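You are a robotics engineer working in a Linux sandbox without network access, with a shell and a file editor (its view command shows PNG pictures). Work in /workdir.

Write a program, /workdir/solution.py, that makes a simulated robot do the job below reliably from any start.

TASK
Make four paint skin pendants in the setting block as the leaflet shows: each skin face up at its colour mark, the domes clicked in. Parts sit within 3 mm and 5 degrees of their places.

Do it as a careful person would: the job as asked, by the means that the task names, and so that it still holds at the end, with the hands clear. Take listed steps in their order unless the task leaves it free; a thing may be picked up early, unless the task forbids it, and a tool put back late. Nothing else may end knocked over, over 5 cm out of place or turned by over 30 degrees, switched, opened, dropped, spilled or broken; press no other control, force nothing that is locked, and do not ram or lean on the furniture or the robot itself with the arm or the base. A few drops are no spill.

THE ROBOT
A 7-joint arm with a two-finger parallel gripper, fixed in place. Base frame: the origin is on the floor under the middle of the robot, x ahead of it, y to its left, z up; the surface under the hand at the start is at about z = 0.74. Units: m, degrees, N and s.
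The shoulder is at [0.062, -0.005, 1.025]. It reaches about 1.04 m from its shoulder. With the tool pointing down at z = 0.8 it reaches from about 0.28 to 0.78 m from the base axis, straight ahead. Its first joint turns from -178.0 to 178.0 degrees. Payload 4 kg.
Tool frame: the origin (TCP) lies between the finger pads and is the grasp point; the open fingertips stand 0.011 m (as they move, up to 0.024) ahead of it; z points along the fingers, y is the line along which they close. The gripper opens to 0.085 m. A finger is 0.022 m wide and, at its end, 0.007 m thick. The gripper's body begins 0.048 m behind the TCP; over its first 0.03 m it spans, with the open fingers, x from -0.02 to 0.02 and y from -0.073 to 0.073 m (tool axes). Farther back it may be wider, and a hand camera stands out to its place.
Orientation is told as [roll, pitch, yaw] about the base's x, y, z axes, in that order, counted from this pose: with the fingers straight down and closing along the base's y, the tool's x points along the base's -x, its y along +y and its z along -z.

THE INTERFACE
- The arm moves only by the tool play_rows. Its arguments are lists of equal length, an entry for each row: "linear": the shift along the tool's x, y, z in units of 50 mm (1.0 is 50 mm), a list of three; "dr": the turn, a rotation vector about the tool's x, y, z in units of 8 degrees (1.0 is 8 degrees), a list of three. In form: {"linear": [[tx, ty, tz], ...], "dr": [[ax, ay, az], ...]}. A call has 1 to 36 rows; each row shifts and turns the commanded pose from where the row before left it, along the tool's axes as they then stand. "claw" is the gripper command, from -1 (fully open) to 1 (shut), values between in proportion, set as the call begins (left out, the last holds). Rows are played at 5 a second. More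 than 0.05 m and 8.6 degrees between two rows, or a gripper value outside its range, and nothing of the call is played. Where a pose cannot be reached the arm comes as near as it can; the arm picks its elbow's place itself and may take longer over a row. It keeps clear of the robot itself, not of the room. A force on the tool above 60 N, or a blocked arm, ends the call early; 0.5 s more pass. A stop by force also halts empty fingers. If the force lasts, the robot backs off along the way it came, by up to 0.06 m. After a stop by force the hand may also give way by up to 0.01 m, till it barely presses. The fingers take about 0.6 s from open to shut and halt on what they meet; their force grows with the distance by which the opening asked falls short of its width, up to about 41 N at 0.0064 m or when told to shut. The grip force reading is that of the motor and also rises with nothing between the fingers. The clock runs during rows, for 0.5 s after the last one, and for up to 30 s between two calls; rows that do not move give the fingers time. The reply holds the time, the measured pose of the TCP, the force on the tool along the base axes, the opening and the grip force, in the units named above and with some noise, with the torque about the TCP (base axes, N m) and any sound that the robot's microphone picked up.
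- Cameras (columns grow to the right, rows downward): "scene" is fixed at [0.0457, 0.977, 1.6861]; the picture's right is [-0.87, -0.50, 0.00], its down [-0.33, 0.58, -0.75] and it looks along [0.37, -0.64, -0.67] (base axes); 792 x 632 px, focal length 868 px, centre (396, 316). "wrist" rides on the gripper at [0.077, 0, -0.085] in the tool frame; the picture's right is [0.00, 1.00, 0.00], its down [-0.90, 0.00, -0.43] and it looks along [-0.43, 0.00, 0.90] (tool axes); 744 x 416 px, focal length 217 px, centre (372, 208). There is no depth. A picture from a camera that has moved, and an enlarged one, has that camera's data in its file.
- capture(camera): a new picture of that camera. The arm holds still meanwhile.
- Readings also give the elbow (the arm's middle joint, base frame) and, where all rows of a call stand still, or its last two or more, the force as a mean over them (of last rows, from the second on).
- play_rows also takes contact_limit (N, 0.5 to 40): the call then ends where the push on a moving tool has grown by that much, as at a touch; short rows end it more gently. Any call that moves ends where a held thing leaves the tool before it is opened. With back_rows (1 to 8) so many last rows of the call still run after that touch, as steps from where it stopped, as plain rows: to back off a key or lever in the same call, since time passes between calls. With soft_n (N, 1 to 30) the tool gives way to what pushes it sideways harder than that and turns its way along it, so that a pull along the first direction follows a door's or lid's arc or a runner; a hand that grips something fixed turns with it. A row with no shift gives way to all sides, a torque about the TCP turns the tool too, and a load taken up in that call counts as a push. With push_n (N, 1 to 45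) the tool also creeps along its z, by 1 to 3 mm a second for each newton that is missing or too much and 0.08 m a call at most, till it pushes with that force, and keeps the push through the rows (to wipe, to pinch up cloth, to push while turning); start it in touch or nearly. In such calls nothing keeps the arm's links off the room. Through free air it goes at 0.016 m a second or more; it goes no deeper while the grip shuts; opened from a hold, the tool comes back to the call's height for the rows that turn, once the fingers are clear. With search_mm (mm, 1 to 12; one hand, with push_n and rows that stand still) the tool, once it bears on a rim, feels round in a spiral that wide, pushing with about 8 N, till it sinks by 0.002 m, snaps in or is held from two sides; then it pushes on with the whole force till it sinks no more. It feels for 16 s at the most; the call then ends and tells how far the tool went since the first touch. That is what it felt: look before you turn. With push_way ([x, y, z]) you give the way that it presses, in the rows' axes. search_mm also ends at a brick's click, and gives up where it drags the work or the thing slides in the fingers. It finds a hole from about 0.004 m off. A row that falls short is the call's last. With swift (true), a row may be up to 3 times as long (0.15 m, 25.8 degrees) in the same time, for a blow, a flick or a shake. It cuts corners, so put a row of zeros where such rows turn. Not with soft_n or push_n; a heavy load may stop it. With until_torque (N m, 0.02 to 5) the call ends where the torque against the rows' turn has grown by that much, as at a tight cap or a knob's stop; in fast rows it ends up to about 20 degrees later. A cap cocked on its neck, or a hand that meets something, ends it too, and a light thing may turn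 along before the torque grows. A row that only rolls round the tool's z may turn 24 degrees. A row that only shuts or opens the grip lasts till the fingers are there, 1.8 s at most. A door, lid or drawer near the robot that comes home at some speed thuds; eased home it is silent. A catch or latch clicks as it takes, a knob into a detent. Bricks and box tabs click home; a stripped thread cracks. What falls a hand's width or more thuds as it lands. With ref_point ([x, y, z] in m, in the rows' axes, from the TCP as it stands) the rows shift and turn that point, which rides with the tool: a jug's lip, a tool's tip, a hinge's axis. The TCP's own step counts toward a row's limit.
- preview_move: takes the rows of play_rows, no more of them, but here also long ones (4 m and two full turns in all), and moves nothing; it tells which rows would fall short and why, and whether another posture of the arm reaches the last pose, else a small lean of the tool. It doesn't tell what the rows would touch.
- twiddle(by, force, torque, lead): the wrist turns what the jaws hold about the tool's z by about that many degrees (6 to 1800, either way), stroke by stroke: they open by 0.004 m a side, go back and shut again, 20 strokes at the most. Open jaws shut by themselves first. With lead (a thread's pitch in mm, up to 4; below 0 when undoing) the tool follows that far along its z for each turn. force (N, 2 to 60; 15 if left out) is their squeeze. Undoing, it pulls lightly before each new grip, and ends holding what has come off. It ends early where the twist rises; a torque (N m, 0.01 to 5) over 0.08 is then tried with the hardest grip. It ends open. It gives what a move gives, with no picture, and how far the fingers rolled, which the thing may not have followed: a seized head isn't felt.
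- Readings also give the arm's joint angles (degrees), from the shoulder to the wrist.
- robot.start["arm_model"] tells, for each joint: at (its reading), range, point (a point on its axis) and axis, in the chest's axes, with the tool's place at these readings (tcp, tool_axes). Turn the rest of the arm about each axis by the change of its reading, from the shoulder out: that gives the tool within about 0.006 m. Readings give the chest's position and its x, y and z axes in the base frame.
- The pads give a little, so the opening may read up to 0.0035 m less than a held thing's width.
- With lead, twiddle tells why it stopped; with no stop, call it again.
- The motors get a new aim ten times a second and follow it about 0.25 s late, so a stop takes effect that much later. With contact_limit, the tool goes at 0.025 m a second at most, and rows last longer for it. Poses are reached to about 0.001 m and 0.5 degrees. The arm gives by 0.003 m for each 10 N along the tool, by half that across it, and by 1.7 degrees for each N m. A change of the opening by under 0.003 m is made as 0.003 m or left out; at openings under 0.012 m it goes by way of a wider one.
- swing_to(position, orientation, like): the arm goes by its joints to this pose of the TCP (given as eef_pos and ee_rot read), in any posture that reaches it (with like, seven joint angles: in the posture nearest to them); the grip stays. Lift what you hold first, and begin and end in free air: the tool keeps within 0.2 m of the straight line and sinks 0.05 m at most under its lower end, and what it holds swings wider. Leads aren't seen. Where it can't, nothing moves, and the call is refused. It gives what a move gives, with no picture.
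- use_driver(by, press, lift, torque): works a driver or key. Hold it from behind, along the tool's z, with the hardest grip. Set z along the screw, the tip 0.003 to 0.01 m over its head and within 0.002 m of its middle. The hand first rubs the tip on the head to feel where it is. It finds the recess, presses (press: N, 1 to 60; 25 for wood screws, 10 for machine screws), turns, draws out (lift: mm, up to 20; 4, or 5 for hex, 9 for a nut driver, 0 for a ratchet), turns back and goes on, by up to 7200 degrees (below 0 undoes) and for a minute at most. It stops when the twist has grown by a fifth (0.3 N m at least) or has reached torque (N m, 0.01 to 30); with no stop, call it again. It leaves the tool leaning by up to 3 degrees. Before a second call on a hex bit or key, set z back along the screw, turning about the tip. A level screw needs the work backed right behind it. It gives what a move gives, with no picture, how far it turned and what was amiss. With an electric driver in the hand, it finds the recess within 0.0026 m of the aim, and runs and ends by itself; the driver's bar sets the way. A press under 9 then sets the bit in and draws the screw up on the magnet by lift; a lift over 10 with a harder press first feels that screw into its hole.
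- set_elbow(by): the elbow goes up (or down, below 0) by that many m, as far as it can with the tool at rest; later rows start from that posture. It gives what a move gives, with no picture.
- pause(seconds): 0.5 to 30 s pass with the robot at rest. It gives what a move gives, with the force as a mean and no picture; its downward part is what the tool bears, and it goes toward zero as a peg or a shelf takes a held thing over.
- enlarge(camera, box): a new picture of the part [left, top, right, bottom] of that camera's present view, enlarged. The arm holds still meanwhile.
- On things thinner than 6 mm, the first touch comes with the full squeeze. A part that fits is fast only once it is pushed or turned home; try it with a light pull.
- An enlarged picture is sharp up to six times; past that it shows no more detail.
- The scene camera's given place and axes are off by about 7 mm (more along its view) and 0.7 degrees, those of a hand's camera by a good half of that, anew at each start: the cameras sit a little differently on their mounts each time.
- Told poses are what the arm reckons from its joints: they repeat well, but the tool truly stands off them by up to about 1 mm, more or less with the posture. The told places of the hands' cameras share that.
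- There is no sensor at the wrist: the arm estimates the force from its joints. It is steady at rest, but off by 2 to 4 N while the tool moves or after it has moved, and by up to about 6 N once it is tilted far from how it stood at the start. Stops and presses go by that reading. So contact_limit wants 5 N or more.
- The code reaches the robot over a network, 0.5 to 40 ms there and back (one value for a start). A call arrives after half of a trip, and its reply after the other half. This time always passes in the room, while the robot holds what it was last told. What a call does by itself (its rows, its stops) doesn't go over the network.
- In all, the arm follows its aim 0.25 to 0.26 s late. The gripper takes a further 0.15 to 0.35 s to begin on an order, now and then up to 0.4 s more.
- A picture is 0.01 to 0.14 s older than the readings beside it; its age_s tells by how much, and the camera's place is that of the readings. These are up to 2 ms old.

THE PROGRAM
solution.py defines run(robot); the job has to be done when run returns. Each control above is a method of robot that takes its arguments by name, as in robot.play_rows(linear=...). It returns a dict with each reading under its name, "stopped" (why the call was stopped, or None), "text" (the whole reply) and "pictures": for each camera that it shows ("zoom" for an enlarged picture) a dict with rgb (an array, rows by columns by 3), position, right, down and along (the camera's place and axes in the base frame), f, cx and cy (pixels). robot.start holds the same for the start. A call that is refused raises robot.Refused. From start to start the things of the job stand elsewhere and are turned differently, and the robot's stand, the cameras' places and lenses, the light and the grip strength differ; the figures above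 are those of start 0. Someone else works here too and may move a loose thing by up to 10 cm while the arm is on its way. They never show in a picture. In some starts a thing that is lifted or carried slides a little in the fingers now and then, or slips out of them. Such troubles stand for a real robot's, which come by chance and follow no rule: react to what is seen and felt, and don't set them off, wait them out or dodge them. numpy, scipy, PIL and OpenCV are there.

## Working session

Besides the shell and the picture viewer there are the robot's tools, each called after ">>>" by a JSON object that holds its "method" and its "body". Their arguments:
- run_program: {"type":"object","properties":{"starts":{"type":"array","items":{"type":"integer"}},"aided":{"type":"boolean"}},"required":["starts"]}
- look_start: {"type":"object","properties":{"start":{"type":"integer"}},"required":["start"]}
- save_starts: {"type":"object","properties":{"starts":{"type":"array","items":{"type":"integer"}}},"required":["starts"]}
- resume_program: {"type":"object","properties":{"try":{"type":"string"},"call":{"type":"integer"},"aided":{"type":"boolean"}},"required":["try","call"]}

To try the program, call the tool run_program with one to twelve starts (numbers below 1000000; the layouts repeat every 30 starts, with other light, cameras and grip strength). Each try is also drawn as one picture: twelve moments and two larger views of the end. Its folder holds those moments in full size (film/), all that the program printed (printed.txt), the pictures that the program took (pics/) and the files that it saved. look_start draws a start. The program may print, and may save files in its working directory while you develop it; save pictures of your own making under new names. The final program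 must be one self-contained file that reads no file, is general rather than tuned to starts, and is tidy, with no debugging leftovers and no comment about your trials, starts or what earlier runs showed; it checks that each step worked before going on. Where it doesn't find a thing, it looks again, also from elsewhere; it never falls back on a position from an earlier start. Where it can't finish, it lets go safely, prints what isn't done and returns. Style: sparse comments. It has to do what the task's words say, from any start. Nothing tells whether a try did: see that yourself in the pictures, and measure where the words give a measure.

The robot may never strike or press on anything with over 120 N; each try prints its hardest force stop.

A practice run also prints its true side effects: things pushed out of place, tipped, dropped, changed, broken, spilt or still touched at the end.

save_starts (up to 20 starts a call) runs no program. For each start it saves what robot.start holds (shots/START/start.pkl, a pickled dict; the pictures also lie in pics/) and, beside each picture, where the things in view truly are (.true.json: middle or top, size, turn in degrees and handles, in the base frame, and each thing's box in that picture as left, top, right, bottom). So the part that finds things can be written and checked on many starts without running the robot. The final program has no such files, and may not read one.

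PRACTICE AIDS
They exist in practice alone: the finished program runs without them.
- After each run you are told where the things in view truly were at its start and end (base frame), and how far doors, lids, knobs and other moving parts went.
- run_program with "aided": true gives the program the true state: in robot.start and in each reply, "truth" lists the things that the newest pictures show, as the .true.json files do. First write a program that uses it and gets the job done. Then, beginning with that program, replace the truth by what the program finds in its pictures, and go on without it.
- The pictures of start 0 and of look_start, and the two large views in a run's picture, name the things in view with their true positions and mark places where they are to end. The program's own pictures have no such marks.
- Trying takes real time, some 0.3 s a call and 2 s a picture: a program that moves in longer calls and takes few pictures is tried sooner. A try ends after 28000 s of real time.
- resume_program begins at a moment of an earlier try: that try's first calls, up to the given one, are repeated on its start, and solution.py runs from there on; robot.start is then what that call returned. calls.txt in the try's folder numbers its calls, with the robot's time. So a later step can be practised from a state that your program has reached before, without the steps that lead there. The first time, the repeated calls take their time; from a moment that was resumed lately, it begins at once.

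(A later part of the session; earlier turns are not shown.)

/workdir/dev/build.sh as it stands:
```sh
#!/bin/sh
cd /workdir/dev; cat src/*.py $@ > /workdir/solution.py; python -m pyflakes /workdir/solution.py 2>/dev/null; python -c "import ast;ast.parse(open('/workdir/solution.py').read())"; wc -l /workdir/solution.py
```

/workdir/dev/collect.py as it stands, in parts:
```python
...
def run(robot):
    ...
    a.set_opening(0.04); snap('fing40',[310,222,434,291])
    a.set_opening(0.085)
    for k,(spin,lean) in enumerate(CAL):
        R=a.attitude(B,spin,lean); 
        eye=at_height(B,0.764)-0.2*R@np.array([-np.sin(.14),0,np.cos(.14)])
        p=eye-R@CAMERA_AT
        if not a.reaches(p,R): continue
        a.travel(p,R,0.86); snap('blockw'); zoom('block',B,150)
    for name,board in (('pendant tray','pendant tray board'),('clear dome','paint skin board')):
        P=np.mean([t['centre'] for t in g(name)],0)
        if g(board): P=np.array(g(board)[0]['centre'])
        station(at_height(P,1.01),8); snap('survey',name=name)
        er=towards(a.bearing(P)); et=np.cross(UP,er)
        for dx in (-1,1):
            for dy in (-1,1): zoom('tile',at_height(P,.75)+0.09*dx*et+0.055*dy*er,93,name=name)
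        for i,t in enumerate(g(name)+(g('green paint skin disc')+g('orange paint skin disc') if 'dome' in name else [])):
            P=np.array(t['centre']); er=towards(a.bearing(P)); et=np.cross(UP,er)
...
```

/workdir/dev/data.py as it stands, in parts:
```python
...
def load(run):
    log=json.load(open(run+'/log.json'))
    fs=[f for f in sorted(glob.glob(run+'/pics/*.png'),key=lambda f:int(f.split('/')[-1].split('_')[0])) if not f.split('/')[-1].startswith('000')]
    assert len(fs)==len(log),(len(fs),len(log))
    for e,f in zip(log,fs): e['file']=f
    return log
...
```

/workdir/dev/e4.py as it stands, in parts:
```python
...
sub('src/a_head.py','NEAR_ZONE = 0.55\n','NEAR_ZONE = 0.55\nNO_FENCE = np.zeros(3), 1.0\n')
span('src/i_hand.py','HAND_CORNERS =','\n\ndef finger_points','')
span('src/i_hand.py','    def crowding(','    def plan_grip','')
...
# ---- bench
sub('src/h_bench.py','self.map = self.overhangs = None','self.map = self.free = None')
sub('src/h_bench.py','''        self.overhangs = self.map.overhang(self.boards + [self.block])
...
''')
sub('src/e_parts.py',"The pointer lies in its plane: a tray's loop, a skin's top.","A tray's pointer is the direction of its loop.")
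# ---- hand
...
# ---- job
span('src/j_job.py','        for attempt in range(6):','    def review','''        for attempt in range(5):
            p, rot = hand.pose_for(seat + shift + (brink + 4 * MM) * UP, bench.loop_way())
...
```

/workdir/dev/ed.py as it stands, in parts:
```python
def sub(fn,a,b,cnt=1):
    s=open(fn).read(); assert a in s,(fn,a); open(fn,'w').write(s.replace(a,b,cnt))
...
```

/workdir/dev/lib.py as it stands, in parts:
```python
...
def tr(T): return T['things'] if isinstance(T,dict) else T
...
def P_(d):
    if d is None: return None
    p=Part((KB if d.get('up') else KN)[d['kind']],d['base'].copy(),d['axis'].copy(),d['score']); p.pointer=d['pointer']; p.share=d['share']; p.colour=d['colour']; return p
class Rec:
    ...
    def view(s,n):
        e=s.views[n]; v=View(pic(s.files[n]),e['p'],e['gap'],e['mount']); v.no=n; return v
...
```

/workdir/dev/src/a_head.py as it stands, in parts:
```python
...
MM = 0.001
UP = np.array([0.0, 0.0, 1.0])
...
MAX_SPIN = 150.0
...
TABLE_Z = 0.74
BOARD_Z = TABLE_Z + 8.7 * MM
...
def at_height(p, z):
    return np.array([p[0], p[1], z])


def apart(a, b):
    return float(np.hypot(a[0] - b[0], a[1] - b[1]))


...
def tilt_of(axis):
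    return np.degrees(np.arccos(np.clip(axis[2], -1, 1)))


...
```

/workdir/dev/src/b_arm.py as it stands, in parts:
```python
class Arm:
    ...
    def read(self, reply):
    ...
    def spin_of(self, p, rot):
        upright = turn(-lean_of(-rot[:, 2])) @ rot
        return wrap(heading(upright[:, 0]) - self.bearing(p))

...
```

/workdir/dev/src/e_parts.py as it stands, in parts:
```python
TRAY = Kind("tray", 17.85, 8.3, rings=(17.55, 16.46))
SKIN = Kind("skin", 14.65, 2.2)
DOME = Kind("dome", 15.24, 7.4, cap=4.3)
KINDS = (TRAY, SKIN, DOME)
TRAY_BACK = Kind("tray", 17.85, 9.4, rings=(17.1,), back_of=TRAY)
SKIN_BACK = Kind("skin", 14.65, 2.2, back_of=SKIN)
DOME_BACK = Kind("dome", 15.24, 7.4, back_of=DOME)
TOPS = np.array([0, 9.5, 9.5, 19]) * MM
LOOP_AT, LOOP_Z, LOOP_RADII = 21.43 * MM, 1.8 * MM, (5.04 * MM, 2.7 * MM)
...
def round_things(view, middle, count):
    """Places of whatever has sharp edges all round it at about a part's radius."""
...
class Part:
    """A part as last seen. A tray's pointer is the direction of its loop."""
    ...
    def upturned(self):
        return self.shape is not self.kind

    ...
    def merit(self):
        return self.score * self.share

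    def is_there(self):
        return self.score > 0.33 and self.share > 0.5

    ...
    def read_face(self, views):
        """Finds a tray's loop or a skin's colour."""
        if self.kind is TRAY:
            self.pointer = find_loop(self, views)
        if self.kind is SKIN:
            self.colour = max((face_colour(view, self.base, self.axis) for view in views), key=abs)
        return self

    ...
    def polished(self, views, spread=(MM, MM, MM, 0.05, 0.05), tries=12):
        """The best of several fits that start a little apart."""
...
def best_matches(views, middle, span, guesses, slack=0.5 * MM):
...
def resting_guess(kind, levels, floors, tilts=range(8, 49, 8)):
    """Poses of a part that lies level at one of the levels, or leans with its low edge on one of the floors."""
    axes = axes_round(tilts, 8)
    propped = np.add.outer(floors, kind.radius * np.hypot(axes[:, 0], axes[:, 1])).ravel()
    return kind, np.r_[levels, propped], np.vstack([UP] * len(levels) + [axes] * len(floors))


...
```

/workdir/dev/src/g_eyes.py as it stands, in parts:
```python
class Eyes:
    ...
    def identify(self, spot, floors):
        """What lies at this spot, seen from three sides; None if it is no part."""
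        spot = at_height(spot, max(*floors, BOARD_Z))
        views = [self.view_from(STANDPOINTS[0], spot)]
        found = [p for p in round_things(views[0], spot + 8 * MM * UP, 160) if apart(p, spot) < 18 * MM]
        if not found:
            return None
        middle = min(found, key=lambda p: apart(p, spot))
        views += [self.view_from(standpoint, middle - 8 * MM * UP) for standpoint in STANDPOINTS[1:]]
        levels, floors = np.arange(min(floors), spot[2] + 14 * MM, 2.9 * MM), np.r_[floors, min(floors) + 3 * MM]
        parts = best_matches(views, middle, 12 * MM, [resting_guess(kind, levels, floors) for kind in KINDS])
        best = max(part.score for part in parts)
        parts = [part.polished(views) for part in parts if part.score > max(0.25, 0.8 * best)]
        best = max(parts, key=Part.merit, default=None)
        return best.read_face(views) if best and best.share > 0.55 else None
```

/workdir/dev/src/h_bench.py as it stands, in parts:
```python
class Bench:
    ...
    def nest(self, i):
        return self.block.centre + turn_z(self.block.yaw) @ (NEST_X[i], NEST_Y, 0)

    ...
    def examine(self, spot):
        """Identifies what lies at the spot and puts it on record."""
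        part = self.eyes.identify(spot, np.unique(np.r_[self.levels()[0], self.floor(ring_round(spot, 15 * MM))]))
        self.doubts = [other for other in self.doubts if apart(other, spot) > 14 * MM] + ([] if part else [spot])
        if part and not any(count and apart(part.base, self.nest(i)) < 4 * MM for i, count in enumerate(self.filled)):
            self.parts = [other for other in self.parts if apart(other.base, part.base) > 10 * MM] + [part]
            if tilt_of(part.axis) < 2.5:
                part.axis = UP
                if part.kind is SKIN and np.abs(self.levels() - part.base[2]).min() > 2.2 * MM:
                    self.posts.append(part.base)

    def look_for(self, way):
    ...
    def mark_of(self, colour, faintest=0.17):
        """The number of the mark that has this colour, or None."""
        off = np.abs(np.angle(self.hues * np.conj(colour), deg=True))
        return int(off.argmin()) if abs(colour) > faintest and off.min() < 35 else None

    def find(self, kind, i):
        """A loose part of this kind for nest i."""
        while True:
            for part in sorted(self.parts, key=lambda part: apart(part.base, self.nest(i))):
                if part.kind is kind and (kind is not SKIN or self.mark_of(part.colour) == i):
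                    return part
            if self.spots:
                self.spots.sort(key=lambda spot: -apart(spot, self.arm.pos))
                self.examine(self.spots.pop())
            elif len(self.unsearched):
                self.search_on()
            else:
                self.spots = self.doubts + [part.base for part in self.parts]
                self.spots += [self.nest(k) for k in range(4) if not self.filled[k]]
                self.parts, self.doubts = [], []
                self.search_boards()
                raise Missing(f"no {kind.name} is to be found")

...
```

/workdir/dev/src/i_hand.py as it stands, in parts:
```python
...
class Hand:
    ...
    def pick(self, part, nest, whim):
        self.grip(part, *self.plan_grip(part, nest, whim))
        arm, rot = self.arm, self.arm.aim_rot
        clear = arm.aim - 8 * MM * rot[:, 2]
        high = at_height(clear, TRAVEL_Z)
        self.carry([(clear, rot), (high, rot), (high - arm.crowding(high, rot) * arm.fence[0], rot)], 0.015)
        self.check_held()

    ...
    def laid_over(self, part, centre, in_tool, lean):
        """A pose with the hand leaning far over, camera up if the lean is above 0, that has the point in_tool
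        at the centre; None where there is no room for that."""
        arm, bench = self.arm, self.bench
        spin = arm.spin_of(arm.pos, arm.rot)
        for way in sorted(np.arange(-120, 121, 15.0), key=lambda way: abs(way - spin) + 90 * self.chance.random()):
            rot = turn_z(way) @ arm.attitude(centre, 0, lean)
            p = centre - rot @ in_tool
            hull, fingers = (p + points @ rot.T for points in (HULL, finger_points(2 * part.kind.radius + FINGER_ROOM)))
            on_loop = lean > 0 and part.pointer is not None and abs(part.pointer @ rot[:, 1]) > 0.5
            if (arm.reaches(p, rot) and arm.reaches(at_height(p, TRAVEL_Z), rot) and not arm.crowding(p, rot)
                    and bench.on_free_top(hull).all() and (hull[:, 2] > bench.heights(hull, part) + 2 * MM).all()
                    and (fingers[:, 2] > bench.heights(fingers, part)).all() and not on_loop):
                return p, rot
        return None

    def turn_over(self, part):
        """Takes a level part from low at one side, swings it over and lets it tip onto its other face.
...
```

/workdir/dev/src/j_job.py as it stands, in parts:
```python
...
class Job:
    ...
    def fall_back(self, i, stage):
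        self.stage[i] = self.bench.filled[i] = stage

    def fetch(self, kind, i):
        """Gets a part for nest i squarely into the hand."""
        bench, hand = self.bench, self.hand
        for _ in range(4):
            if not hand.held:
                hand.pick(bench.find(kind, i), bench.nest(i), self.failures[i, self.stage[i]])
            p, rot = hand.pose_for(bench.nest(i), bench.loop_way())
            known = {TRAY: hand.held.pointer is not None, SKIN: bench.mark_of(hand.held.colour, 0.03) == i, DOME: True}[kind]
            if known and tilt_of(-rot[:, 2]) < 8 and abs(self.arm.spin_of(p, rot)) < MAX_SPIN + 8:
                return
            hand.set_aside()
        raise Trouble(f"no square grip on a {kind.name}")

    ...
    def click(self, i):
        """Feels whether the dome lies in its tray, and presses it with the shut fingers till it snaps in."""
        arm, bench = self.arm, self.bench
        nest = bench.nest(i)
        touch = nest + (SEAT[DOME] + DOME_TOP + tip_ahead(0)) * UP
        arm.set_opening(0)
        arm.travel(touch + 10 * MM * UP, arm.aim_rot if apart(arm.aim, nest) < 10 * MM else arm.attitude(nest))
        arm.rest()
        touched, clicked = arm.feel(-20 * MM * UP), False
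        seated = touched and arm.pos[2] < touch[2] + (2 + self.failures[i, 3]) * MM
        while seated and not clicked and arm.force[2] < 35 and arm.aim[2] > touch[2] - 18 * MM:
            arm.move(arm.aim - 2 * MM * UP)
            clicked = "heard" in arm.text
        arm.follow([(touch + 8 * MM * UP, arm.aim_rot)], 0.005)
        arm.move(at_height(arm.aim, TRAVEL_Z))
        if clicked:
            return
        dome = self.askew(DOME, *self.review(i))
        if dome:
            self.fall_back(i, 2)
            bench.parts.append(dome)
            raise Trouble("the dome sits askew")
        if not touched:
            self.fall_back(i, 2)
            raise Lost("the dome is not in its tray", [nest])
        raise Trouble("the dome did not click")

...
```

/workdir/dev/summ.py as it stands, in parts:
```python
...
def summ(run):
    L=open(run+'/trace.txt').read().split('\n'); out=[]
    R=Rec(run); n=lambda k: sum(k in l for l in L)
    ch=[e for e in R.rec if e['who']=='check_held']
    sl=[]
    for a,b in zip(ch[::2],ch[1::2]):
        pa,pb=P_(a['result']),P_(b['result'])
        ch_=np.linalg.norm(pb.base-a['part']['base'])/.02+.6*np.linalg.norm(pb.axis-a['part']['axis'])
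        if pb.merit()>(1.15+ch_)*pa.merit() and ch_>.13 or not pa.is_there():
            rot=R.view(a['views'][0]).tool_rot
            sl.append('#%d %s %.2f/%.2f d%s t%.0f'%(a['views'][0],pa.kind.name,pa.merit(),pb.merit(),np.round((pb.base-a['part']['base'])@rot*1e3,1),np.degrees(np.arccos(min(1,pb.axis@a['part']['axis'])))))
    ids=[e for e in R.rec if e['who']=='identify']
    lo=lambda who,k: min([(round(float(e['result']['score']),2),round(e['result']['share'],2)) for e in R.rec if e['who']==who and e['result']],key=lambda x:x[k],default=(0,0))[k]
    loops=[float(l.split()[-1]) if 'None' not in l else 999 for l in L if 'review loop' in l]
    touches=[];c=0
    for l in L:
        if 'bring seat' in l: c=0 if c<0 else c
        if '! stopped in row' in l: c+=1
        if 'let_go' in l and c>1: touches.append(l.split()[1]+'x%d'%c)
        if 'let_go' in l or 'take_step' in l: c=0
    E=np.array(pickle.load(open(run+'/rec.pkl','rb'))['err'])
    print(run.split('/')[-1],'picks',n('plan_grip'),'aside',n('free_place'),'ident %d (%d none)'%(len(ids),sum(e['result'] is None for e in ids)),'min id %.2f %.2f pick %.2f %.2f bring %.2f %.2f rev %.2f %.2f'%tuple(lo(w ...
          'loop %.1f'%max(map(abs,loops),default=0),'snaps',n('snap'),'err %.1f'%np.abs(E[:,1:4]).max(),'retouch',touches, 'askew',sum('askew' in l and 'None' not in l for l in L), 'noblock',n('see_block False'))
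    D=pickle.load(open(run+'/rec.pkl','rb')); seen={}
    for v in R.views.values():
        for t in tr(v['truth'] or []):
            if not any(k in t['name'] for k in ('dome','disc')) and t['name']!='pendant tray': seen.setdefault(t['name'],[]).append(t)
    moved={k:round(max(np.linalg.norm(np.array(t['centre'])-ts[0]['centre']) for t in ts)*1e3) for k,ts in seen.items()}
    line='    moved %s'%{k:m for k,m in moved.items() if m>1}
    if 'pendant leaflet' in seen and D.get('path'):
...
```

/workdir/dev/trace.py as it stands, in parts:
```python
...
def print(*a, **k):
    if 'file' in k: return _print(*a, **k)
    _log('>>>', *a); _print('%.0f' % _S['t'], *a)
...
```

```bash
cd /workdir/dev; cat > t1.py <<'E'
from lib import *
R=Rec('024_start80')
last=None
for n,v in R.views.items():
    for t in tr(v['truth'] or []):
        if 'block' in t['name'] or 'leaflet' in t['name']:
            k=(t['name'],tuple(t['centre']),t['yaw'])
            if 'block' in t['name'] and k!=last: print(n,v['t'],t); last=k
print([n for n,v in R.views.items() if 270<n<330 and any('block' in t['name'] for t in tr(v['truth'] or []))])
D=pickle.load(open(R.run+'/rec.pkl','rb'))
P=np.array(D['path'])
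for r in P[(P[:,0]>=276)&(P[:,0]<=302)][::3]:
    print(int(r[0]),r[1:4]*1e3,'z',r[4:].reshape(3,3)[:,2],'x',r[4:].reshape(3,3)[:,0])
E
python t1.py; cat ../runs/024_start80/printed.txt
```

```text
4 7.4 {'name': 'setting block', 'centre': [0.553, 0.189, 0.753], 'size': [0.25, 0.09, 0.027], 'yaw': 172.0, 'tilt': 0, 'foot_top_z': [0.74, 0.767]}
302 359.8 {'name': 'setting block', 'centre': [0.511, 0.151, 0.753], 'size': [0.25, 0.09, 0.027], 'yaw': 173.0, 'tilt': 0, 'foot_top_z': [0.74, 0.767]}
[272, 276, 289, 292, 295, 298, 302, 315, 318, 321, 324, 328]
276 [ 415.04 -222.18  775.77] z [ 0.87  0.24 -0.42] x [0.41 0.11 0.91]
277 [ 415.04 -222.18  770.52] z [ 0.87  0.24 -0.42] x [0.41 0.11 0.91]
277 [ 415.04 -222.18  765.27] z [ 0.87  0.24 -0.42] x [0.41 0.11 0.91]
279 [ 415.04 -222.18  774.42] z [ 0.87  0.24 -0.42] x [0.41 0.11 0.91]
279 [ 415.04 -222.18  812.35] z [ 0.87  0.24 -0.42] x [0.41 0.11 0.91]
280 [ 417.17 -223.58  825.  ] z [ 0.75  0.23 -0.62] x [0.62 0.11 0.78]
280 [ 420.37 -225.68  825.  ] z [ 0.48  0.21 -0.85] x [0.86 0.11 0.51]
280 [ 423.56 -227.77  825.  ] z [ 0.14  0.18 -0.97] x [0.98 0.1  0.16]
280 [ 426.76 -229.87  825.  ] z [-0.21  0.13 -0.97] x [ 0.98  0.08 -0.2 ]
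280 [ 429.96 -231.96  825.  ] z [-0.54  0.08 -0.84] x [ 0.84  0.03 -0.54]
280 [ 433.15 -234.05  825.  ] z [-0.8   0.04 -0.6 ] x [ 0.6  -0.03 -0.8 ]
281 [ 433.15 -234.05  783.04] z [-0.8   0.04 -0.6 ] x [ 0.6  -0.03 -0.8 ]
281 [ 433.15 -234.05  778.75] z [-0.8   0.04 -0.6 ] x [ 0.6  -0.03 -0.8 ]
281 [ 433.15 -234.05  774.46] z [-0.8   0.04 -0.6 ] x [ 0.6  -0.03 -0.8 ]
281 [ 433.15 -234.05  770.18] z [-0.8   0.04 -0.6 ] x [ 0.6  -0.03 -0.8 ]
281 [ 433.15 -234.05  765.89] z [-0.8   0.04 -0.6 ] x [ 0.6  -0.03 -0.8 ]
281 [ 433.15 -234.05  761.61] z [-0.8   0.04 -0.6 ] x [ 0.6  -0.03 -0.8 ]
281 [ 433.15 -234.05  757.32] z [-0.8   0.04 -0.6 ] x [ 0.6  -0.03 -0.8 ]
282 [ 432.8 -234.   767.6] z [-0.8   0.04 -0.6 ] x [ 0.6  -0.03 -0.8 ]
284 [ 444.77 -234.55  786.3 ] z [-0.8   0.04 -0.6 ] x [ 0.6  -0.03 -0.8 ]
284 [ 444.77 -234.55  815.33] z [-0.8   0.04 -0.6 ] x [ 0.6  -0.03 -0.8 ]
286 [ 424.3  -224.79  843.18] z [-0.69  0.03 -0.73] x [ 0.72 -0.13 -0.68]
286 [ 393.59 -210.13  870.45] z [-0.48  0.02 -0.88] x [ 0.84 -0.27 -0.47]
286 [ 362.89 -195.48  897.73] z [-0.25  0.01 -0.97] x [ 0.88 -0.41 -0.23]
286 [ 332.19 -180.82  925.  ] z [-0. -0. -1.] x [ 0.84 -0.54  0.  ]
289 [ 392.79 -207.67  840.  ] z [ 0. -0. -1.] x [ 0.86 -0.52  0.  ]
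292 [ 376.45 -121.54  840.  ] z [ 0.  0. -1.] x [ 0.94 -0.34  0.  ]
295 [ 325.79 -205.31  840.  ] z [-0. -0. -1.] x [ 0.8 -0.6 -0. ]
299 [ 356.76 -173.21  835.66] z [-0. -0. -1.] x [ 0.86 -0.51 -0.  ]
299 [428.78 -83.22 829.26] z [-0. -0. -1.] x [ 0.97 -0.24 -0.  ]
299 [480.35  13.17 825.  ] z [ 0.11 -0.02 -0.99] x [ 0.99 -0.05  0.11]
299 [491.03 122.34 825.  ] z [ 0.43 -0.07 -0.9 ] x [ 0.9  -0.07  0.44]
299 [501.71 231.51 825.  ] z [ 0.71 -0.11 -0.7 ] x [ 0.7  -0.07  0.71]
299 [512.39 340.69 825.  ] z [ 0.9  -0.14 -0.42] x [ 0.42 -0.06  0.91]
302 [513.42 340.82 784.27] z [ 0.9  -0.14 -0.42] x [ 0.42 -0.06  0.91]
572 trouble the fingers missed a skin
573 Not done: pendant 1 lacks tray, skin, dome, click, last look
573 Not done: pendant 2 lacks tray, skin, dome, click, last look
573 Not done: pendant 3 lacks tray, skin, dome, click, last look
573 Not done: pendant 4 lacks tray, skin, dome, click, last look
573 end, 444 calls, real 205 s
```

```bash
cd /workdir/dev; cat > t2.py <<'E'
from lib import *
import sys
from multiprocessing import Pool
cv2.setNumThreads(1)
SH=(TRAY,SKIN,DOME,TRAY_BACK,DOME_BACK)
def do(run):
    R=Rec(run); out=[]
    nos=sorted(R.views)
    for e in R.rec:
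        if e['who']=='sample':
            vs=e['views']; t=e['truth']; spot=np.array(t['centre']); 
        elif e['who']=='identify' and e['result'] is not None:
            vs=[n for n in nos if n<=e['n']][-3:]; spot=e['result']['base']
            c=[t for n in vs for t in tr(R.views[n]['truth'] or []) if any(k in t['name'] for k in('dome','disc')) or t['name']=='pendant tray']
            t=min(c,key=lambda t:apart(t['centre'],spot),default=None)
            if t is None or apart(t['centre'],spot)>.012: t=dict(name='?',tilt=0,centre=spot)
        else: continue
        views=[R.view(n) for n in vs]
        z=t['centre'][2]
        floors=np.array([TABLE_Z,BOARD_Z]) if (e['who']=='identify' and z>.7485) or e.get('floor',0)>.745 else np.array([TABLE_Z])
        if z>.765 and e['who']=='identify' and z>.7665: continue
        spot=at_height(spot,BOARD_Z)
        found=[p for p in round_things(views[0],spot+8*MM*UP,160) if apart(p,spot)<18*MM]
        if not found: out.append((run,vs,t,None,floors)); continue
        middle=min(found,key=lambda p:apart(p,spot))
        levels,fl=np.arange(min(floors),spot[2]+14*MM,2.9*MM),np.r_[floors,min(floors)+3*MM]
        G=[resting_guess(k,levels,fl) for k in KINDS]+[resting_guess(TRAY_BACK,floors,floors,(8,16)),resting_guess(DOME_BACK,floors+3.2*MM,floors+MM,(8,16))]
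        parts=best_matches(views,middle,12*MM,G)
        parts=[p.polished(views) if p.score>.2 else p for p in parts]
        out.append((run,vs,t,[dict(score=p.score,share=p.share,base=p.base,axis=p.axis,colour=p.read_face(views).colour if p.share else 0,ptr=p.pointer) for p in parts],floors))
    return out
runs=[r for p in sys.argv[2:] for r in sorted(glob.glob('/workdir/runs/'+p+'*'))]
with Pool(2) as P: res=sum(P.map(do,runs,1),[])
pickle.dump(res,open(sys.argv[1],'wb'))
E
time python t2.py id1.pkl 019 020 022 023 024
```

```text
real	8m5.439s
user	15m13.058s
sys	0m1.730s
```

```bash
cd /workdir/dev; cat > t3.py <<'E'
from lib import *
res=pickle.load(open('id1.pkl','rb'))
N=['T','S','D','Tb','Db']
import collections
cnt=collections.Counter()
for run,vs,t,ps,fl in res:
    nm={'pendant tray':'T','clear dome':'D'}.get(t['name'],'S' if 'disc' in t['name'] else '?')
    if t['tilt']>90 and nm!='S': nm+='b'
    if ps is None: print(run[-11:],vs,nm,'no round'); continue
    m=[p['score']*p['share'] for p in ps]; k=int(np.argmax(m))
    own=N.index(nm) if nm in N else None
    second=max(x for i,x in enumerate(m) if i!=own)
    cnt[nm,N[k]]+=1
    if own is None or (nm in('Tb','Db')) or t['tilt']>90 or (m[own]<1.15*max(x for i,x in enumerate(m) if i!=own and not(nm=='T' and i==3))) or ps[own]['score']<.35:
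        print(run[-11:],vs[0],nm,'t%d z%.0f'%(t['tilt'],t['centre'][2]*1e3),' | '.join('%s %.2f %.2f z%.0f t%.0f'%(n,p['score'],p['share'],p['base'][2]*1e3,tilt_of(p['axis'])) for n,p in zip(N,ps) if p['share']>0.4),'sat %.2f'%abs(ps[1]['colour']))
print(cnt)
T=np.array([[ps[0]['score'],ps[0]['share'],ps[3]['score'],ps[3]['share']] for run,vs,t,ps,fl in res if ps and t['name']=='pendant tray' and t['tilt']<90])
print(np.percentile(T,[0,5,50,95,100],axis=0)); print(np.percentile(T[:,0]*T[:,1]/np.maximum(T[:,2]*T[:,3],.01),[0,5,50,95,100]))
E
python t3.py
```

```text
019_start61 77 D t0 z755 S 0.66 0.75 z755 t2 | D 0.65 0.92 z749 t1 | Tb 0.40 0.51 z742 t18 | Db 0.58 0.91 z749 t1 sat 0.20
019_start61 86 D t0 z755 S 0.70 0.76 z755 t2 | D 0.69 0.95 z748 t1 | Tb 0.43 0.47 z742 t11 | Db 0.62 0.94 z748 t0 sat 0.15
019_start61 122 D t0 z755 S 0.75 0.75 z754 t2 | D 0.76 0.95 z748 t1 | Db 0.68 0.96 z748 t0 sat 0.08
019_start61 131 D t0 z755 S 0.71 0.77 z755 t3 | D 0.72 0.96 z748 t1 | Tb 0.47 0.47 z742 t18 | Db 0.64 0.97 z749 t0 sat 0.10
019_start61 516 D t0 z755 S 0.76 0.75 z755 t1 | D 0.77 0.98 z748 t0 | Db 0.69 0.99 z749 t0 sat 0.08
019_start62 74 D t0 z755 S 0.75 0.68 z755 t1 | D 0.76 0.93 z749 t1 | Tb 0.54 0.48 z742 t16 | Db 0.67 0.99 z749 t1 sat 0.09
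019_start62 83 D t0 z755 S 0.77 0.75 z755 t7 | D 0.77 0.92 z748 t1 | Db 0.68 0.98 z749 t1 sat 0.09
019_start62 119 D t0 z755 S 0.76 0.70 z755 t2 | D 0.77 0.95 z748 t1 | Db 0.67 0.99 z749 t1 sat 0.09
019_start62 622 D t0 z755 S 0.76 0.70 z755 t2 | D 0.77 0.90 z748 t1 | Tb 0.55 0.46 z742 t17 | Db 0.67 0.96 z749 t1 sat 0.09
019_start63 665 D t0 z755 T 0.50 0.48 z744 t15 | S 0.70 0.72 z755 t1 | D 0.75 0.92 z749 t0 | Tb 0.49 0.50 z742 t18 | Db 0.67 0.92 z749 t0 sat 0.03
019_start64 95 D t0 z755 T 0.42 0.59 z744 t13 | S 0.65 0.75 z755 t2 | D 0.68 0.96 z749 t0 | Tb 0.42 0.64 z744 t18 | Db 0.58 0.99 z749 t1 sat 0.02
019_start65 92 D t0 z755 S 0.79 0.75 z755 t1 | D 0.80 0.99 z749 t1 | Tb 0.59 0.49 z742 t15 | Db 0.71 1.00 z749 t0 sat 0.04
019_start65 487 D t0 z755 S 0.77 0.72 z755 t3 | D 0.79 0.98 z749 t1 | Db 0.69 0.99 z749 t0 sat 0.04
019_start66 83 D t0 z755 S 0.71 0.66 z755 t3 | D 0.73 0.92 z749 t1 | Tb 0.51 0.51 z743 t17 | Db 0.67 0.93 z749 t0 sat 0.05
019_start66 128 D t0 z755 S 0.70 0.73 z755 t2 | D 0.71 0.94 z749 t1 | Tb 0.49 0.42 z743 t18 | Db 0.64 0.92 z749 t1 sat 0.09
019_start66 502 D t22 z751 S 0.57 0.77 z751 t18 | D 0.63 0.96 z745 t23 | Db 0.58 0.95 z746 t22 sat 0.15
019_start66 564 D t0 z755 S 0.76 0.71 z756 t2 | D 0.78 0.97 z749 t0 | Tb 0.59 0.46 z743 t17 | Db 0.71 0.99 z749 t0 sat 0.05
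019_start66 652 D t0 z755 S 0.76 0.75 z756 t2 | D 0.78 0.99 z749 t0 | Db 0.70 0.99 z749 t0 sat 0.05
020_start67 98 D t0 z755 S 0.76 0.72 z755 t6 | D 0.79 0.92 z749 t1 | Tb 0.58 0.44 z743 t17 | Db 0.71 0.95 z749 t1 sat 0.01
020_start67 116 D t0 z755 T 0.57 0.40 z744 t17 | S 0.76 0.74 z755 t4 | D 0.79 0.89 z749 t0 | Tb 0.58 0.43 z742 t14 | Db 0.71 0.88 z749 t1 sat 0.01
020_start67 152 D t0 z755 S 0.75 0.78 z755 t4 | D 0.78 0.94 z749 t0 | Tb 0.58 0.42 z743 t4 | Db 0.71 0.99 z749 t1 sat 0.01
020_start67 630 D t0 z755 S 0.76 0.74 z755 t2 | D 0.79 0.98 z749 t1 | Tb 0.60 0.47 z743 t18 | Db 0.71 0.97 z749 t1 sat 0.02
020_start68 83 D t0 z755 T 0.51 0.49 z743 t14 | S 0.72 0.75 z755 t1 | D 0.75 0.96 z749 t0 | Tb 0.51 0.52 z743 t3 | Db 0.65 0.99 z749 t0 sat 0.06
020_start68 513 Db t180 z746 T 0.28 0.53 z741 t3 | S 0.58 0.75 z745 t8 | D 0.50 0.71 z740 t10 | Tb 0.27 0.52 z739 t2 | Db 0.47 0.84 z743 t3 sat 0.17
020_start68 562 D t0 z755 T 0.48 0.52 z744 t19 | S 0.67 0.72 z755 t1 | D 0.72 0.97 z749 t0 | Tb 0.49 0.61 z742 t12 | Db 0.64 1.00 z750 t0 sat 0.06
020_start68 618 D t0 z755 T 0.52 0.53 z744 t14 | S 0.73 0.73 z755 t1 | D 0.77 0.96 z749 t0 | Tb 0.53 0.56 z742 t12 | Db 0.67 1.00 z749 t0 sat 0.06
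020_start68 674 D t0 z755 T 0.51 0.50 z743 t16 | S 0.71 0.76 z755 t1 | D 0.76 0.97 z749 t0 | Tb 0.51 0.56 z744 t5 | Db 0.68 1.00 z750 t0 sat 0.06
020_start68 992 Db t180 z746 T 0.29 0.53 z740 t4 | S 0.59 0.76 z745 t8 | D 0.51 0.72 z739 t5 | Tb 0.27 0.61 z743 t13 | Db 0.49 0.88 z743 t1 sat 0.17
020_start68 1325 Db t180 z746 T 0.28 0.53 z739 t6 | S 0.58 0.81 z745 t3 | D 0.50 0.79 z743 t5 | Tb 0.27 0.58 z740 t7 | Db 0.48 0.84 z743 t2 sat 0.17
020_start70 86 D t31 z753 T 0.37 0.45 z748 t28 | S 0.57 0.76 z753 t32 | D 0.59 0.83 z747 t32 | Db 0.55 0.70 z746 t24 sat 0.12
020_start70 122 D t0 z755 S 0.74 0.70 z756 t7 | D 0.76 0.80 z749 t1 | Tb 0.53 0.46 z744 t20 | Db 0.69 0.88 z749 t1 sat 0.05
020_start70 131 D t0 z755 S 0.74 0.71 z755 t1 | D 0.76 0.90 z748 t1 | Tb 0.53 0.49 z742 t17 | Db 0.68 0.92 z749 t1 sat 0.05
020_start71 146 D t0 z755 T 0.48 0.48 z744 t18 | S 0.72 0.74 z755 t2 | D 0.74 0.94 z748 t0 | Tb 0.48 0.56 z742 t13 | Db 0.62 0.99 z748 t0 sat 0.02
020_start71 931 D t0 z755 T 0.51 0.49 z743 t15 | S 0.73 0.80 z755 t2 | D 0.75 0.96 z748 t0 | Tb 0.51 0.56 z743 t16 | Db 0.64 1.00 z749 t0 sat 0.01
020_start72 95 D t0 z755 S 0.78 0.74 z755 t7 | D 0.79 0.99 z748 t0 | Tb 0.59 0.46 z742 t16 | Db 0.71 1.00 z749 t0 sat 0.02
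020_start72 131 D t0 z755 S 0.75 0.69 z755 t6 | D 0.73 0.91 z749 t1 | Tb 0.49 0.44 z742 t12 | Db 0.66 0.95 z749 t1 sat 0.11
020_start72 782 D t0 z755 S 0.78 0.66 z755 t6 | D 0.79 0.95 z749 t1 | Tb 0.59 0.44 z743 t18 | Db 0.72 0.99 z749 t0 sat 0.02
020_start72 831 D t0 z755 S 0.78 0.79 z755 t7 | D 0.79 1.00 z749 t1 | Tb 0.59 0.47 z742 t16 | Db 0.71 1.00 z749 t0 sat 0.02
020_start72 880 D t0 z755 S 0.78 0.69 z754 t0 | D 0.79 0.98 z749 t1 | Tb 0.59 0.45 z742 t17 | Db 0.71 0.99 z749 t0 sat 0.02
020_start72 929 D t0 z755 S 0.78 0.74 z755 t7 | D 0.79 0.99 z749 t1 | Tb 0.59 0.43 z742 t15 | Db 0.72 1.00 z749 t0 sat 0.02
020_start72 978 D t0 z755 S 0.78 0.75 z755 t7 | D 0.79 0.98 z748 t0 | Tb 0.59 0.45 z742 t15 | Db 0.70 1.00 z749 t0 sat 0.02
020_start72 1076 D t0 z755 S 0.78 0.71 z754 t0 | D 0.79 0.97 z749 t1 | Tb 0.59 0.44 z743 t15 | Db 0.71 1.00 z749 t0 sat 0.02
020_start72 1125 D t0 z755 S 0.78 0.77 z755 t7 | D 0.79 1.00 z749 t0 | Tb 0.59 0.46 z742 t14 | Db 0.71 1.00 z749 t0 sat 0.03
020_start72 1223 D t0 z755 S 0.78 0.71 z755 t7 | D 0.79 0.92 z748 t1 | Tb 0.60 0.47 z742 t16 | Db 0.70 0.92 z749 t0 sat 0.02
020_start73 86 D t0 z755 S 0.74 0.65 z755 t1 | D 0.75 0.86 z748 t1 | Tb 0.55 0.46 z742 t15 | Db 0.67 0.86 z748 t1 sat 0.08
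020_start73 95 D t0 z755 S 0.79 0.70 z755 t5 | D 0.79 0.85 z748 t0 | Tb 0.63 0.43 z742 t16 | Db 0.71 0.86 z749 t0 sat 0.05
020_start73 131 D t0 z755 S 0.78 0.71 z755 t6 | D 0.79 0.98 z749 t0 | Tb 0.61 0.42 z743 t15 | Db 0.72 0.99 z749 t0 sat 0.05
020_start73 648 D t0 z755 S 0.78 0.74 z755 t6 | D 0.79 0.95 z749 t0 | Tb 0.62 0.44 z743 t15 | Db 0.72 0.98 z749 t0 sat 0.05
020_start74 107 D t0 z755 S 0.77 0.71 z755 t3 | D 0.78 0.99 z749 t0 | Tb 0.58 0.44 z741 t15 | Db 0.70 1.00 z749 t0 sat 0.05
020_start74 116 D t0 z755 S 0.78 0.74 z755 t2 | D 0.80 0.99 z749 t0 | Tb 0.59 0.46 z742 t18 | Db 0.71 1.00 z749 t0 sat 0.05
020_start75 119 D t0 z755 T 0.58 0.42 z743 t19 | S 0.76 0.76 z755 t1 | D 0.79 0.98 z749 t0 | Tb 0.57 0.54 z742 t18 | Db 0.70 0.99 z749 t0 sat 0.06
020_start75 155 D t0 z755 S 0.73 0.73 z756 t4 | D 0.76 0.97 z749 t0 | Tb 0.52 0.47 z743 t3 | Db 0.69 0.97 z749 t0 sat 0.06
020_start76 86 D t0 z755 T 0.46 0.44 z745 t16 | S 0.68 0.66 z755 t1 | D 0.69 0.91 z749 t0 | Tb 0.45 0.57 z743 t16 | Db 0.63 0.91 z750 t1 sat 0.05
020_start76 95 D t0 z755 S 0.75 0.70 z757 t6 | D 0.78 0.99 z750 t0 | Tb 0.55 0.52 z743 t17 | Db 0.75 1.00 z750 t0 sat 0.05
020_start76 104 D t0 z755 S 0.75 0.68 z757 t5 | D 0.78 0.98 z750 t0 | Tb 0.56 0.55 z744 t17 | Db 0.74 1.00 z750 t0 sat 0.05
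020_start76 690 D t0 z755 T 0.58 0.42 z745 t17 | S 0.75 0.72 z756 t3 | D 0.79 0.98 z750 t0 | Tb 0.56 0.51 z744 t16 | Db 0.75 1.00 z751 t1 sat 0.05
/022_start0 231 S t149 z757 S 0.53 0.94 z755 t31 | D 0.42 0.60 z749 t31 | Tb 0.32 0.54 z744 t14 | Db 0.33 0.41 z751 t16 sat 0.09
/023_start0 104 D t0 z755 T 0.47 0.42 z745 t19 | S 0.70 0.74 z754 t1 | D 0.70 0.89 z748 t1 | Tb 0.46 0.54 z742 t15 | Db 0.60 0.91 z748 t1 sat 0.03
/023_start0 211 Db t180 z755 T 0.55 0.47 z745 t19 | S 0.72 0.68 z754 t6 | D 0.69 0.96 z752 t1 | Tb 0.55 0.53 z745 t20 | Db 0.69 0.96 z752 t0 sat 0.03
/023_start0 237 D t0 z755 T 0.49 0.41 z745 t17 | S 0.70 0.68 z754 t2 | D 0.72 0.89 z748 t1 | Tb 0.47 0.51 z742 t8 | Db 0.61 0.92 z749 t0 sat 0.03
/023_start0 263 Db t180 z755 T 0.56 0.49 z744 t21 | S 0.71 0.75 z757 t9 | D 0.69 0.97 z752 t1 | Tb 0.56 0.54 z745 t19 | Db 0.69 0.96 z752 t0 sat 0.03
/023_start0 342 Tb t180 z754 T 0.47 0.53 z748 t2 | S 0.31 0.42 z747 t34 | Tb 0.51 0.84 z748 t1 sat 0.06
/023_start0 394 Tb t180 z754 T 0.48 0.50 z748 t2 | S 0.32 0.47 z747 t29 | D 0.33 0.45 z754 t20 | Tb 0.52 0.85 z748 t0 | Db 0.33 0.45 z753 t12 sat 0.05
024_start77 105 D t0 z755 S 0.73 0.65 z756 t7 | D 0.73 0.88 z749 t1 | Tb 0.52 0.41 z743 t15 | Db 0.67 0.93 z749 t0 sat 0.06
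024_start77 123 D t0 z755 S 0.77 0.58 z755 t3 | D 0.78 0.90 z748 t1 | Tb 0.62 0.41 z742 t12 | Db 0.70 0.87 z749 t1 sat 0.03
024_start77 232 Tb t180 z754 T 0.49 0.46 z749 t2 | Tb 0.52 0.73 z748 t2 sat 0.04
024_start77 284 Tb t180 z745 T 0.54 0.45 z739 t3 | D 0.38 0.42 z744 t14 | Tb 0.59 0.79 z739 t1 sat 0.04
024_start77 336 S t180 z741 S 0.69 0.73 z739 t1 | D 0.52 0.46 z739 t8 | Db 0.45 0.47 z740 t12 sat 0.09
024_start78 104 D t0 z755 T 0.43 0.55 z744 t16 | S 0.66 0.77 z755 t3 | D 0.69 0.93 z748 t1 | Tb 0.43 0.58 z741 t10 | Db 0.59 0.97 z749 t0 sat 0.06
024_start78 202 Db t180 z746 T 0.24 0.61 z737 t11 | S 0.51 0.78 z744 t7 | D 0.41 0.76 z740 t6 | Tb 0.22 0.65 z742 t10 | Db 0.39 0.87 z742 t4 sat 0.26
024_start78 228 D t0 z746 S 0.22 0.74 z746 t1 | D 0.23 0.88 z739 t1 sat 0.25
024_start78 258 Tb t180 z745 T 0.49 0.62 z739 t3 | S 0.30 0.57 z743 t20 | D 0.33 0.59 z745 t4 | Tb 0.54 0.93 z739 t0 | Db 0.32 0.61 z746 t9 sat 0.10
024_start78 285 Tb t180 z745 T 0.49 0.61 z740 t3 | S 0.29 0.59 z743 t14 | D 0.33 0.57 z744 t9 | Tb 0.54 0.82 z739 t1 | Db 0.33 0.55 z744 t18 sat 0.10
024_start78 337 Tb t180 z745 T 0.50 0.60 z741 t6 | S 0.30 0.53 z742 t9 | D 0.33 0.60 z744 t14 | Tb 0.56 0.83 z739 t1 | Db 0.33 0.58 z745 t18 sat 0.10
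024_start78 363 S t180 z741 T 0.23 0.53 z746 t26 | S 0.68 0.91 z739 t0 | D 0.40 0.63 z740 t14 | Tb 0.22 0.58 z742 t13 | Db 0.36 0.58 z743 t10 sat 0.12
024_start78 395 S t180 z760 T 0.37 0.51 z749 t23 | S 0.57 0.95 z758 t0 | D 0.50 0.64 z751 t5 | Tb 0.37 0.63 z746 t17 | Db 0.49 0.62 z751 t6 sat 0.13
024_start78 480 S t180 z741 T 0.24 0.54 z739 t12 | S 0.69 0.90 z739 t0 | D 0.41 0.63 z740 t1 | Tb 0.23 0.55 z743 t4 | Db 0.37 0.59 z742 t9 sat 0.12
024_start79 110 D t0 z755 T 0.45 0.53 z743 t13 | S 0.68 0.78 z756 t5 | D 0.70 0.95 z749 t1 | Tb 0.43 0.61 z743 t17 | Db 0.63 0.98 z749 t0 sat 0.05
024_start79 119 D t0 z755 T 0.47 0.52 z745 t15 | S 0.69 0.80 z755 t6 | D 0.72 0.93 z749 t0 | Tb 0.45 0.58 z742 t14 | Db 0.64 0.97 z749 t0 sat 0.06
024_start79 217 Db t180 z755 T 0.56 0.58 z743 t19 | S 0.71 0.72 z754 t4 | D 0.70 0.97 z752 t0 | Tb 0.55 0.63 z745 t19 | Db 0.70 0.96 z752 t1 sat 0.06
024_start79 269 Db t180 z746 T 0.28 0.53 z746 t25 | S 0.59 0.76 z746 t9 | D 0.50 0.89 z743 t2 | Tb 0.27 0.59 z744 t17 | Db 0.49 0.92 z743 t1 sat 0.19
024_start79 295 D t0 z746 S 0.31 0.71 z747 t8 | D 0.33 0.90 z740 t0 | Db 0.27 0.93 z740 t1 sat 0.17
024_start79 321 Tb t180 z745 T 0.52 0.61 z739 t2 | S 0.31 0.49 z743 t11 | D 0.33 0.51 z744 t7 | Tb 0.58 0.75 z739 t1 | Db 0.31 0.52 z746 t17 sat 0.03
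024_start79 351 S t180 z750 T 0.32 0.48 z748 t24 | S 0.63 0.90 z748 t0 | D 0.53 0.65 z742 t4 | Tb 0.31 0.51 z746 t20 | Db 0.53 0.64 z742 t4 sat 0.03
024_start80 116 D t0 z755 T 0.47 0.44 z744 t17 | S 0.72 0.74 z755 t6 | D 0.70 0.93 z748 t1 | Tb 0.47 0.54 z743 t16 | Db 0.62 0.94 z749 t1 sat 0.06
024_start80 214 Db t180 z755 T 0.59 0.46 z746 t19 | S 0.75 0.77 z755 t5 | D 0.74 0.96 z752 t1 | Tb 0.60 0.52 z744 t20 | Db 0.73 0.99 z752 t1 sat 0.07
024_start80 240 D t0 z755 S 0.77 0.73 z756 t3 | D 0.80 0.98 z749 t1 | Tb 0.60 0.53 z743 t15 | Db 0.71 1.00 z749 t0 sat 0.07
024_start80 266 Db t180 z746 T 0.36 0.41 z736 t5 | S 0.68 0.83 z745 t7 | D 0.63 0.72 z739 t12 | Tb 0.33 0.49 z735 t16 | Db 0.60 0.86 z743 t1 sat 0.17
024_start80 318 Tb t180 z754 T 0.53 0.53 z749 t2 | D 0.39 0.44 z754 t12 | Tb 0.56 0.87 z748 t0 | Db 0.37 0.44 z754 t12 sat 0.07
024_start80 370 Tb t180 z745 T 0.57 0.53 z739 t2 | S 0.35 0.45 z739 t26 | D 0.41 0.41 z744 t15 | Tb 0.62 0.82 z739 t1 | Db 0.37 0.43 z745 t14 sat 0.07
024_start80 422 S t180 z750 S 0.65 0.94 z748 t1 | D 0.57 0.57 z741 t7 | Db 0.58 0.57 z742 t4 sat 0.02
Counter({('T', 'T'): 125, ('S', 'S'): 123, ('D', 'D'): 120, ('Tb', 'Tb'): 10, ('Db', 'S'): 5, ('Db', 'Db'): 3, ('Db', 'D'): 2, ('D', 'Db'): 1})
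[[0.63 0.78 0.58 0.61]
 [0.67 0.85 0.64 0.65]
 [0.77 0.93 0.78 0.69]
 [0.81 0.98 0.82 0.76]
 [0.82 0.99 0.85 0.78]]
[1.11 1.19 1.31 1.43 1.55]
```

```bash
cd /workdir/dev; cat > t4.py <<'E'
from lib import *
res=pickle.load(open('id1.pkl','rb'))
S=np.array([[abs(ps[1]['colour']),ps[1]['score'],ps[1]['share'],max(p['score']*p['share'] for i,p in enumerate(ps) if i!=1)/(ps[1]['score']*ps[1]['share'])] for run,vs,t,ps,fl in res if ps and 'disc' in t['name'] and t['tilt']<90])
print(np.percentile(S,[0,2,10,50,95,100],axis=0))
print(sorted(S[:,0].round(2))[:10])
D=np.array([[ps[k]['base'][2]*1e3,tilt_of(ps[k]['axis'])] for run,vs,t,ps,fl in res if ps and 'dome' in t['name'] and t['tilt']<1 for k in (2,4) if ps[k]['share']])
print(np.percentile(D,[0,2,10,50,95,100],axis=0))
E
python t4.py; python - <<'E'
import json,glob
f=glob.glob('/workdir/shots/0/**/*scene*.true.json',recursive=True)
print(f)
d=json.load(open(f[0])); d=d['things'] if isinstance(d,dict) else d
for t in d: print(t['name'],t.get('centre'),t.get('size'))
E
```

```text
[[0.36 0.36 0.86 0.  ]
 [0.37 0.42 0.9  0.42]
 [0.37 0.46 0.92 0.45]
 [0.45 0.49 0.97 0.5 ]
 [0.63 0.53 0.99 0.57]
 [0.65 0.55 1.   0.59]]
[np.float64(0.36), np.float64(0.36), np.float64(0.36), np.float64(0.37), np.float64(0.37), np.float64(0.37), np.float64(0.37), np.float64(0.37), np.float64(0.37), np.float64(0.37)]
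[[739.17   0.07]
 [739.86   0.12]
 [748.11   0.2 ]
 [748.68   0.5 ]
 [749.5    1.7 ]
 [750.52  12.78]]
['/workdir/shots/0/pics/000_scene.true.json']
setting block [0.618, 0.243, 0.753] [0.25, 0.09, 0.027]
pendant tray [0.531, 0.358, 0.752] [0.036, 0.044, 0.01]
pink paint skin disc [0.626, 0.014, 0.76] [0.029, 0.029, 0.002]
pendant tray [0.672, 0.351, 0.754] [0.036, 0.044, 0.01]
blue paint skin disc [0.564, -0.051, 0.76] [0.029, 0.029, 0.002]
pendant tray [0.658, 0.441, 0.754] [0.036, 0.044, 0.01]
orange paint skin disc [0.629, -0.048, 0.76] [0.029, 0.029, 0.002]
pendant tray [0.614, 0.533, 0.751] [0.036, 0.044, 0.01]
green paint skin disc [0.561, 0.011, 0.76] [0.029, 0.029, 0.002]
clear dome [0.567, -0.114, 0.755] [0.03, 0.03, 0.013]
clear dome [0.593, -0.209, 0.753] [0.03, 0.03, 0.013]
clear dome [0.632, -0.111, 0.755] [0.03, 0.03, 0.013]
clear dome [0.682, -0.127, 0.753] [0.03, 0.03, 0.013]
paint skin board [0.6, -0.078, 0.749] [0.25, 0.145, 0.019]
```

```bash
cd /workdir/dev; cp -r src src_v21; cat > e1.py <<'E'
from ed import *
sub('g_eyes.py','''        parts = best_matches(views, middle, 12 * MM, [resting_guess(kind, levels, floors) for kind in KINDS])
        best = max(part.score for part in parts)
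        parts = [part.polished(views) for part in parts if part.score > max(0.25, 0.8 * best)]
        best = max(parts, key=Part.merit, default=None)
''','''        guesses = [resting_guess(shape, levels, floors) for shape in KINDS + (TRAY_BACK, DOME_BACK)]
        parts = best_matches(views, middle, 12 * MM, guesses)
        best = max(part.score for part in parts)
        parts = [part.polished(views) for part in parts if part.score > max(0.2, 0.7 * best)]
        # A skin's plain outline also fits much of a dome.
        best = max(parts, key=lambda part: part.merit() * (0.75 if part.kind is SKIN else 1), default=None)
''')
sub('e_parts.py','''        return self.score > 0.33 and self.share > 0.5''','''        return self.share > 0.5 and self.score > (0.2 if self.share > 0.8 else 0.33)''')
sub('h_bench.py','''            if tilt_of(part.axis) < 2.5:
                part.axis = UP
                if part.kind is SKIN and np.abs(self.levels() - part.base[2]).min() > 2.2 * MM:
                    self.posts.append(part.base)
''','''            lifts = part.base[2] - self.levels()
            if part.kind is DOME:
                on_cap = tilt_of(part.axis) < 6 and np.abs(lifts - CAP_LIFT).min() < 1.5 * MM
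                part.shape = DOME_BACK if on_cap else DOME
            if part.kind is SKIN and abs(part.colour) < 0.25:
                part.shape = SKIN_BACK
            if tilt_of(part.axis) < (6 if part.upturned() else 2.5):
                part.axis = UP
                if part.kind is SKIN and np.abs(lifts).min() > 2.2 * MM:
                    self.posts.append(part.base)
''')
sub('e_parts.py','''TOPS = np''','''CAP_LIFT = 3.2 * MM
TOPS = np''')
sub('h_bench.py','''        """A loose part of this kind for nest i."""
        while True:
            for part in sorted(self.parts, key=lambda part: apart(part.base, self.nest(i))):
                if part.kind is kind and (kind is not SKIN or self.mark_of(part.colour) == i):
''','''        """A loose part of this kind for nest i; one that lies face down may be the one."""
        while True:
            for part in sorted(self.parts, key=lambda part: (part.upturned(), apart(part.base, self.nest(i)))):
                if part.kind is kind and (part.shape is not SKIN or self.mark_of(part.colour) == i):
''')
sub('i_hand.py','''        for way in sorted(np.arange(-120, 121, 15.0), key=lambda way: abs(way - spin) + 90 * self.chance.random()):''',
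'''        ways = np.arange(-90, 91, 15.0) if lean > 0 else np.outer((-1, 1), np.arange(90, 136, 15.0)).ravel()
        for way in sorted(ways, key=lambda way: abs(way - spin) + 90 * self.chance.random()):''')
sub('j_job.py','''        for _ in range(4):
            if not hand.held:
                hand.pick(bench.find(kind, i), bench.nest(i), self.failures[i, self.stage[i]])
''','''        for _ in range(5):
            if not hand.held:
                part = bench.find(kind, i)
                if part.upturned() and hand.turn_over(part):
                    continue
                hand.pick(part, bench.nest(i), self.failures[i, self.stage[i]])
''')
sub('j_job.py','''            if known and tilt_of(-rot[:, 2]) < 8 and abs(self.arm.spin_of(p, rot)) < MAX_SPIN + 8:
''','''            square = tilt_of(-rot[:, 2]) < 8 and abs(self.arm.spin_of(p, rot)) < MAX_SPIN + 8
            if known and square and not hand.held.upturned():
''')
sub('j_job.py','''        if not touched:
            self.fall_back(i, 2)''','''        if not touched and apart(bench.nest(i), nest) < 3 * MM:
            self.fall_back(i, 2)''')
E
python e1.py; cat ed.py; ./build.sh trace.py
```

```text
def sub(fn,a,b,cnt=1):
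    s=open(fn).read(); assert a in s,(fn,a); open(fn,'w').write(s.replace(a,b,cnt))
def span(fn,a,b,new):
    s=open(fn).read(); i=s.index(a); j=len(s) if b is None else s.index(b,i+1); open(fn,'w').write(s[:i]+new+s[j:])
1649 /workdir/solution.pyTraceback (most recent call last):
  File "/workdir/dev/e1.py", line 2, in <module>
    sub('g_eyes.py','''        parts = best_matches(views, middle, 12 * MM, [resting_guess(kind, levels, floors) for kind in KINDS])
    ~~~^^^^^^^^^^^^^^^^^^^^^^^^^^^^^^^^^^^^^^^^^^^^^^^^^^^^^^^^^^^^^^^^^^^^^^^^^^^^^^^^^^^^^^^^^^^^^^^^^^^^^^^^^^^^^^^^^^^^^^^^^^^^^
            best = max(part.score for part in parts)
            ^^^^^^^^^^^^^^^^^^^^^^^^^^^^^^^^^^^^^^^^
    ...<7 lines>...
            best = max(parts, key=lambda part: part.merit() * (0.75 if part.kind is SKIN else 1), default=None)
            ^^^^^^^^^^^^^^^^^^^^^^^^^^^^^^^^^^^^^^^^^^^^^^^^^^^^^^^^^^^^^^^^^^^^^^^^^^^^^^^^^^^^^^^^^^^^^^^^^^^
    ''')
    ^^^^
  File "/workdir/dev/ed.py", line 2, in sub
    s=open(fn).read(); assert a in s,(fn,a); open(fn,'w').write(s.replace(a,b,cnt))
      ~~~~^^^^
FileNotFoundError: [Errno 2] No such file or directory: 'g_eyes.py'
```

```bash
cd /workdir/dev/src; PYTHONPATH=.. python ../e1.py; cd ..; ./build.sh trace.py
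python - <<'E'
import re
s=open('/workdir/dev/summ.py').read()
a=s.index("    for a,b in zip(ch[::2]"); b=s.index("    ids=[")
s=s[:a]+'''    for a,k,b in zip(ch[::3],ch[1::3],ch[2::3]):
        pa,pk,pb=P_(a['result']),P_(k['result']),P_(b['result']); seen=pa; w=None
        if pk.merit()>1.1*pa.merit() and pk.base[2]<a['part']['base'][2]-.0014: seen=pk; w='sunk'
        if pb.merit()>(1.3+np.linalg.norm(pb.base-seen.base)/.02+.6*np.linalg.norm(pb.axis-a['part']['axis']))*seen.merit(): seen=pb; w='swung'
        if w or not seen.is_there():
            rot=R.view(a['views'][0]).tool_rot
            sl.append('#%d %s %s %.2f/%.2f d%s t%.0f'%(a['views'][0],w,pa.kind.name,pa.merit(),seen.merit(),np.round((seen.base-a['part']['base'])@rot*1e3,1),np.degrees(np.arccos(min(1,seen.axis@a['part']['axis'])))))
'''+s[b:]
s=s.replace("('identify','pick','bring','review')","('identify','grip','bring','review')")
open('/workdir/dev/summ.py','w').write(s)
E
```

```text
1663 /workdir/solution.py
```

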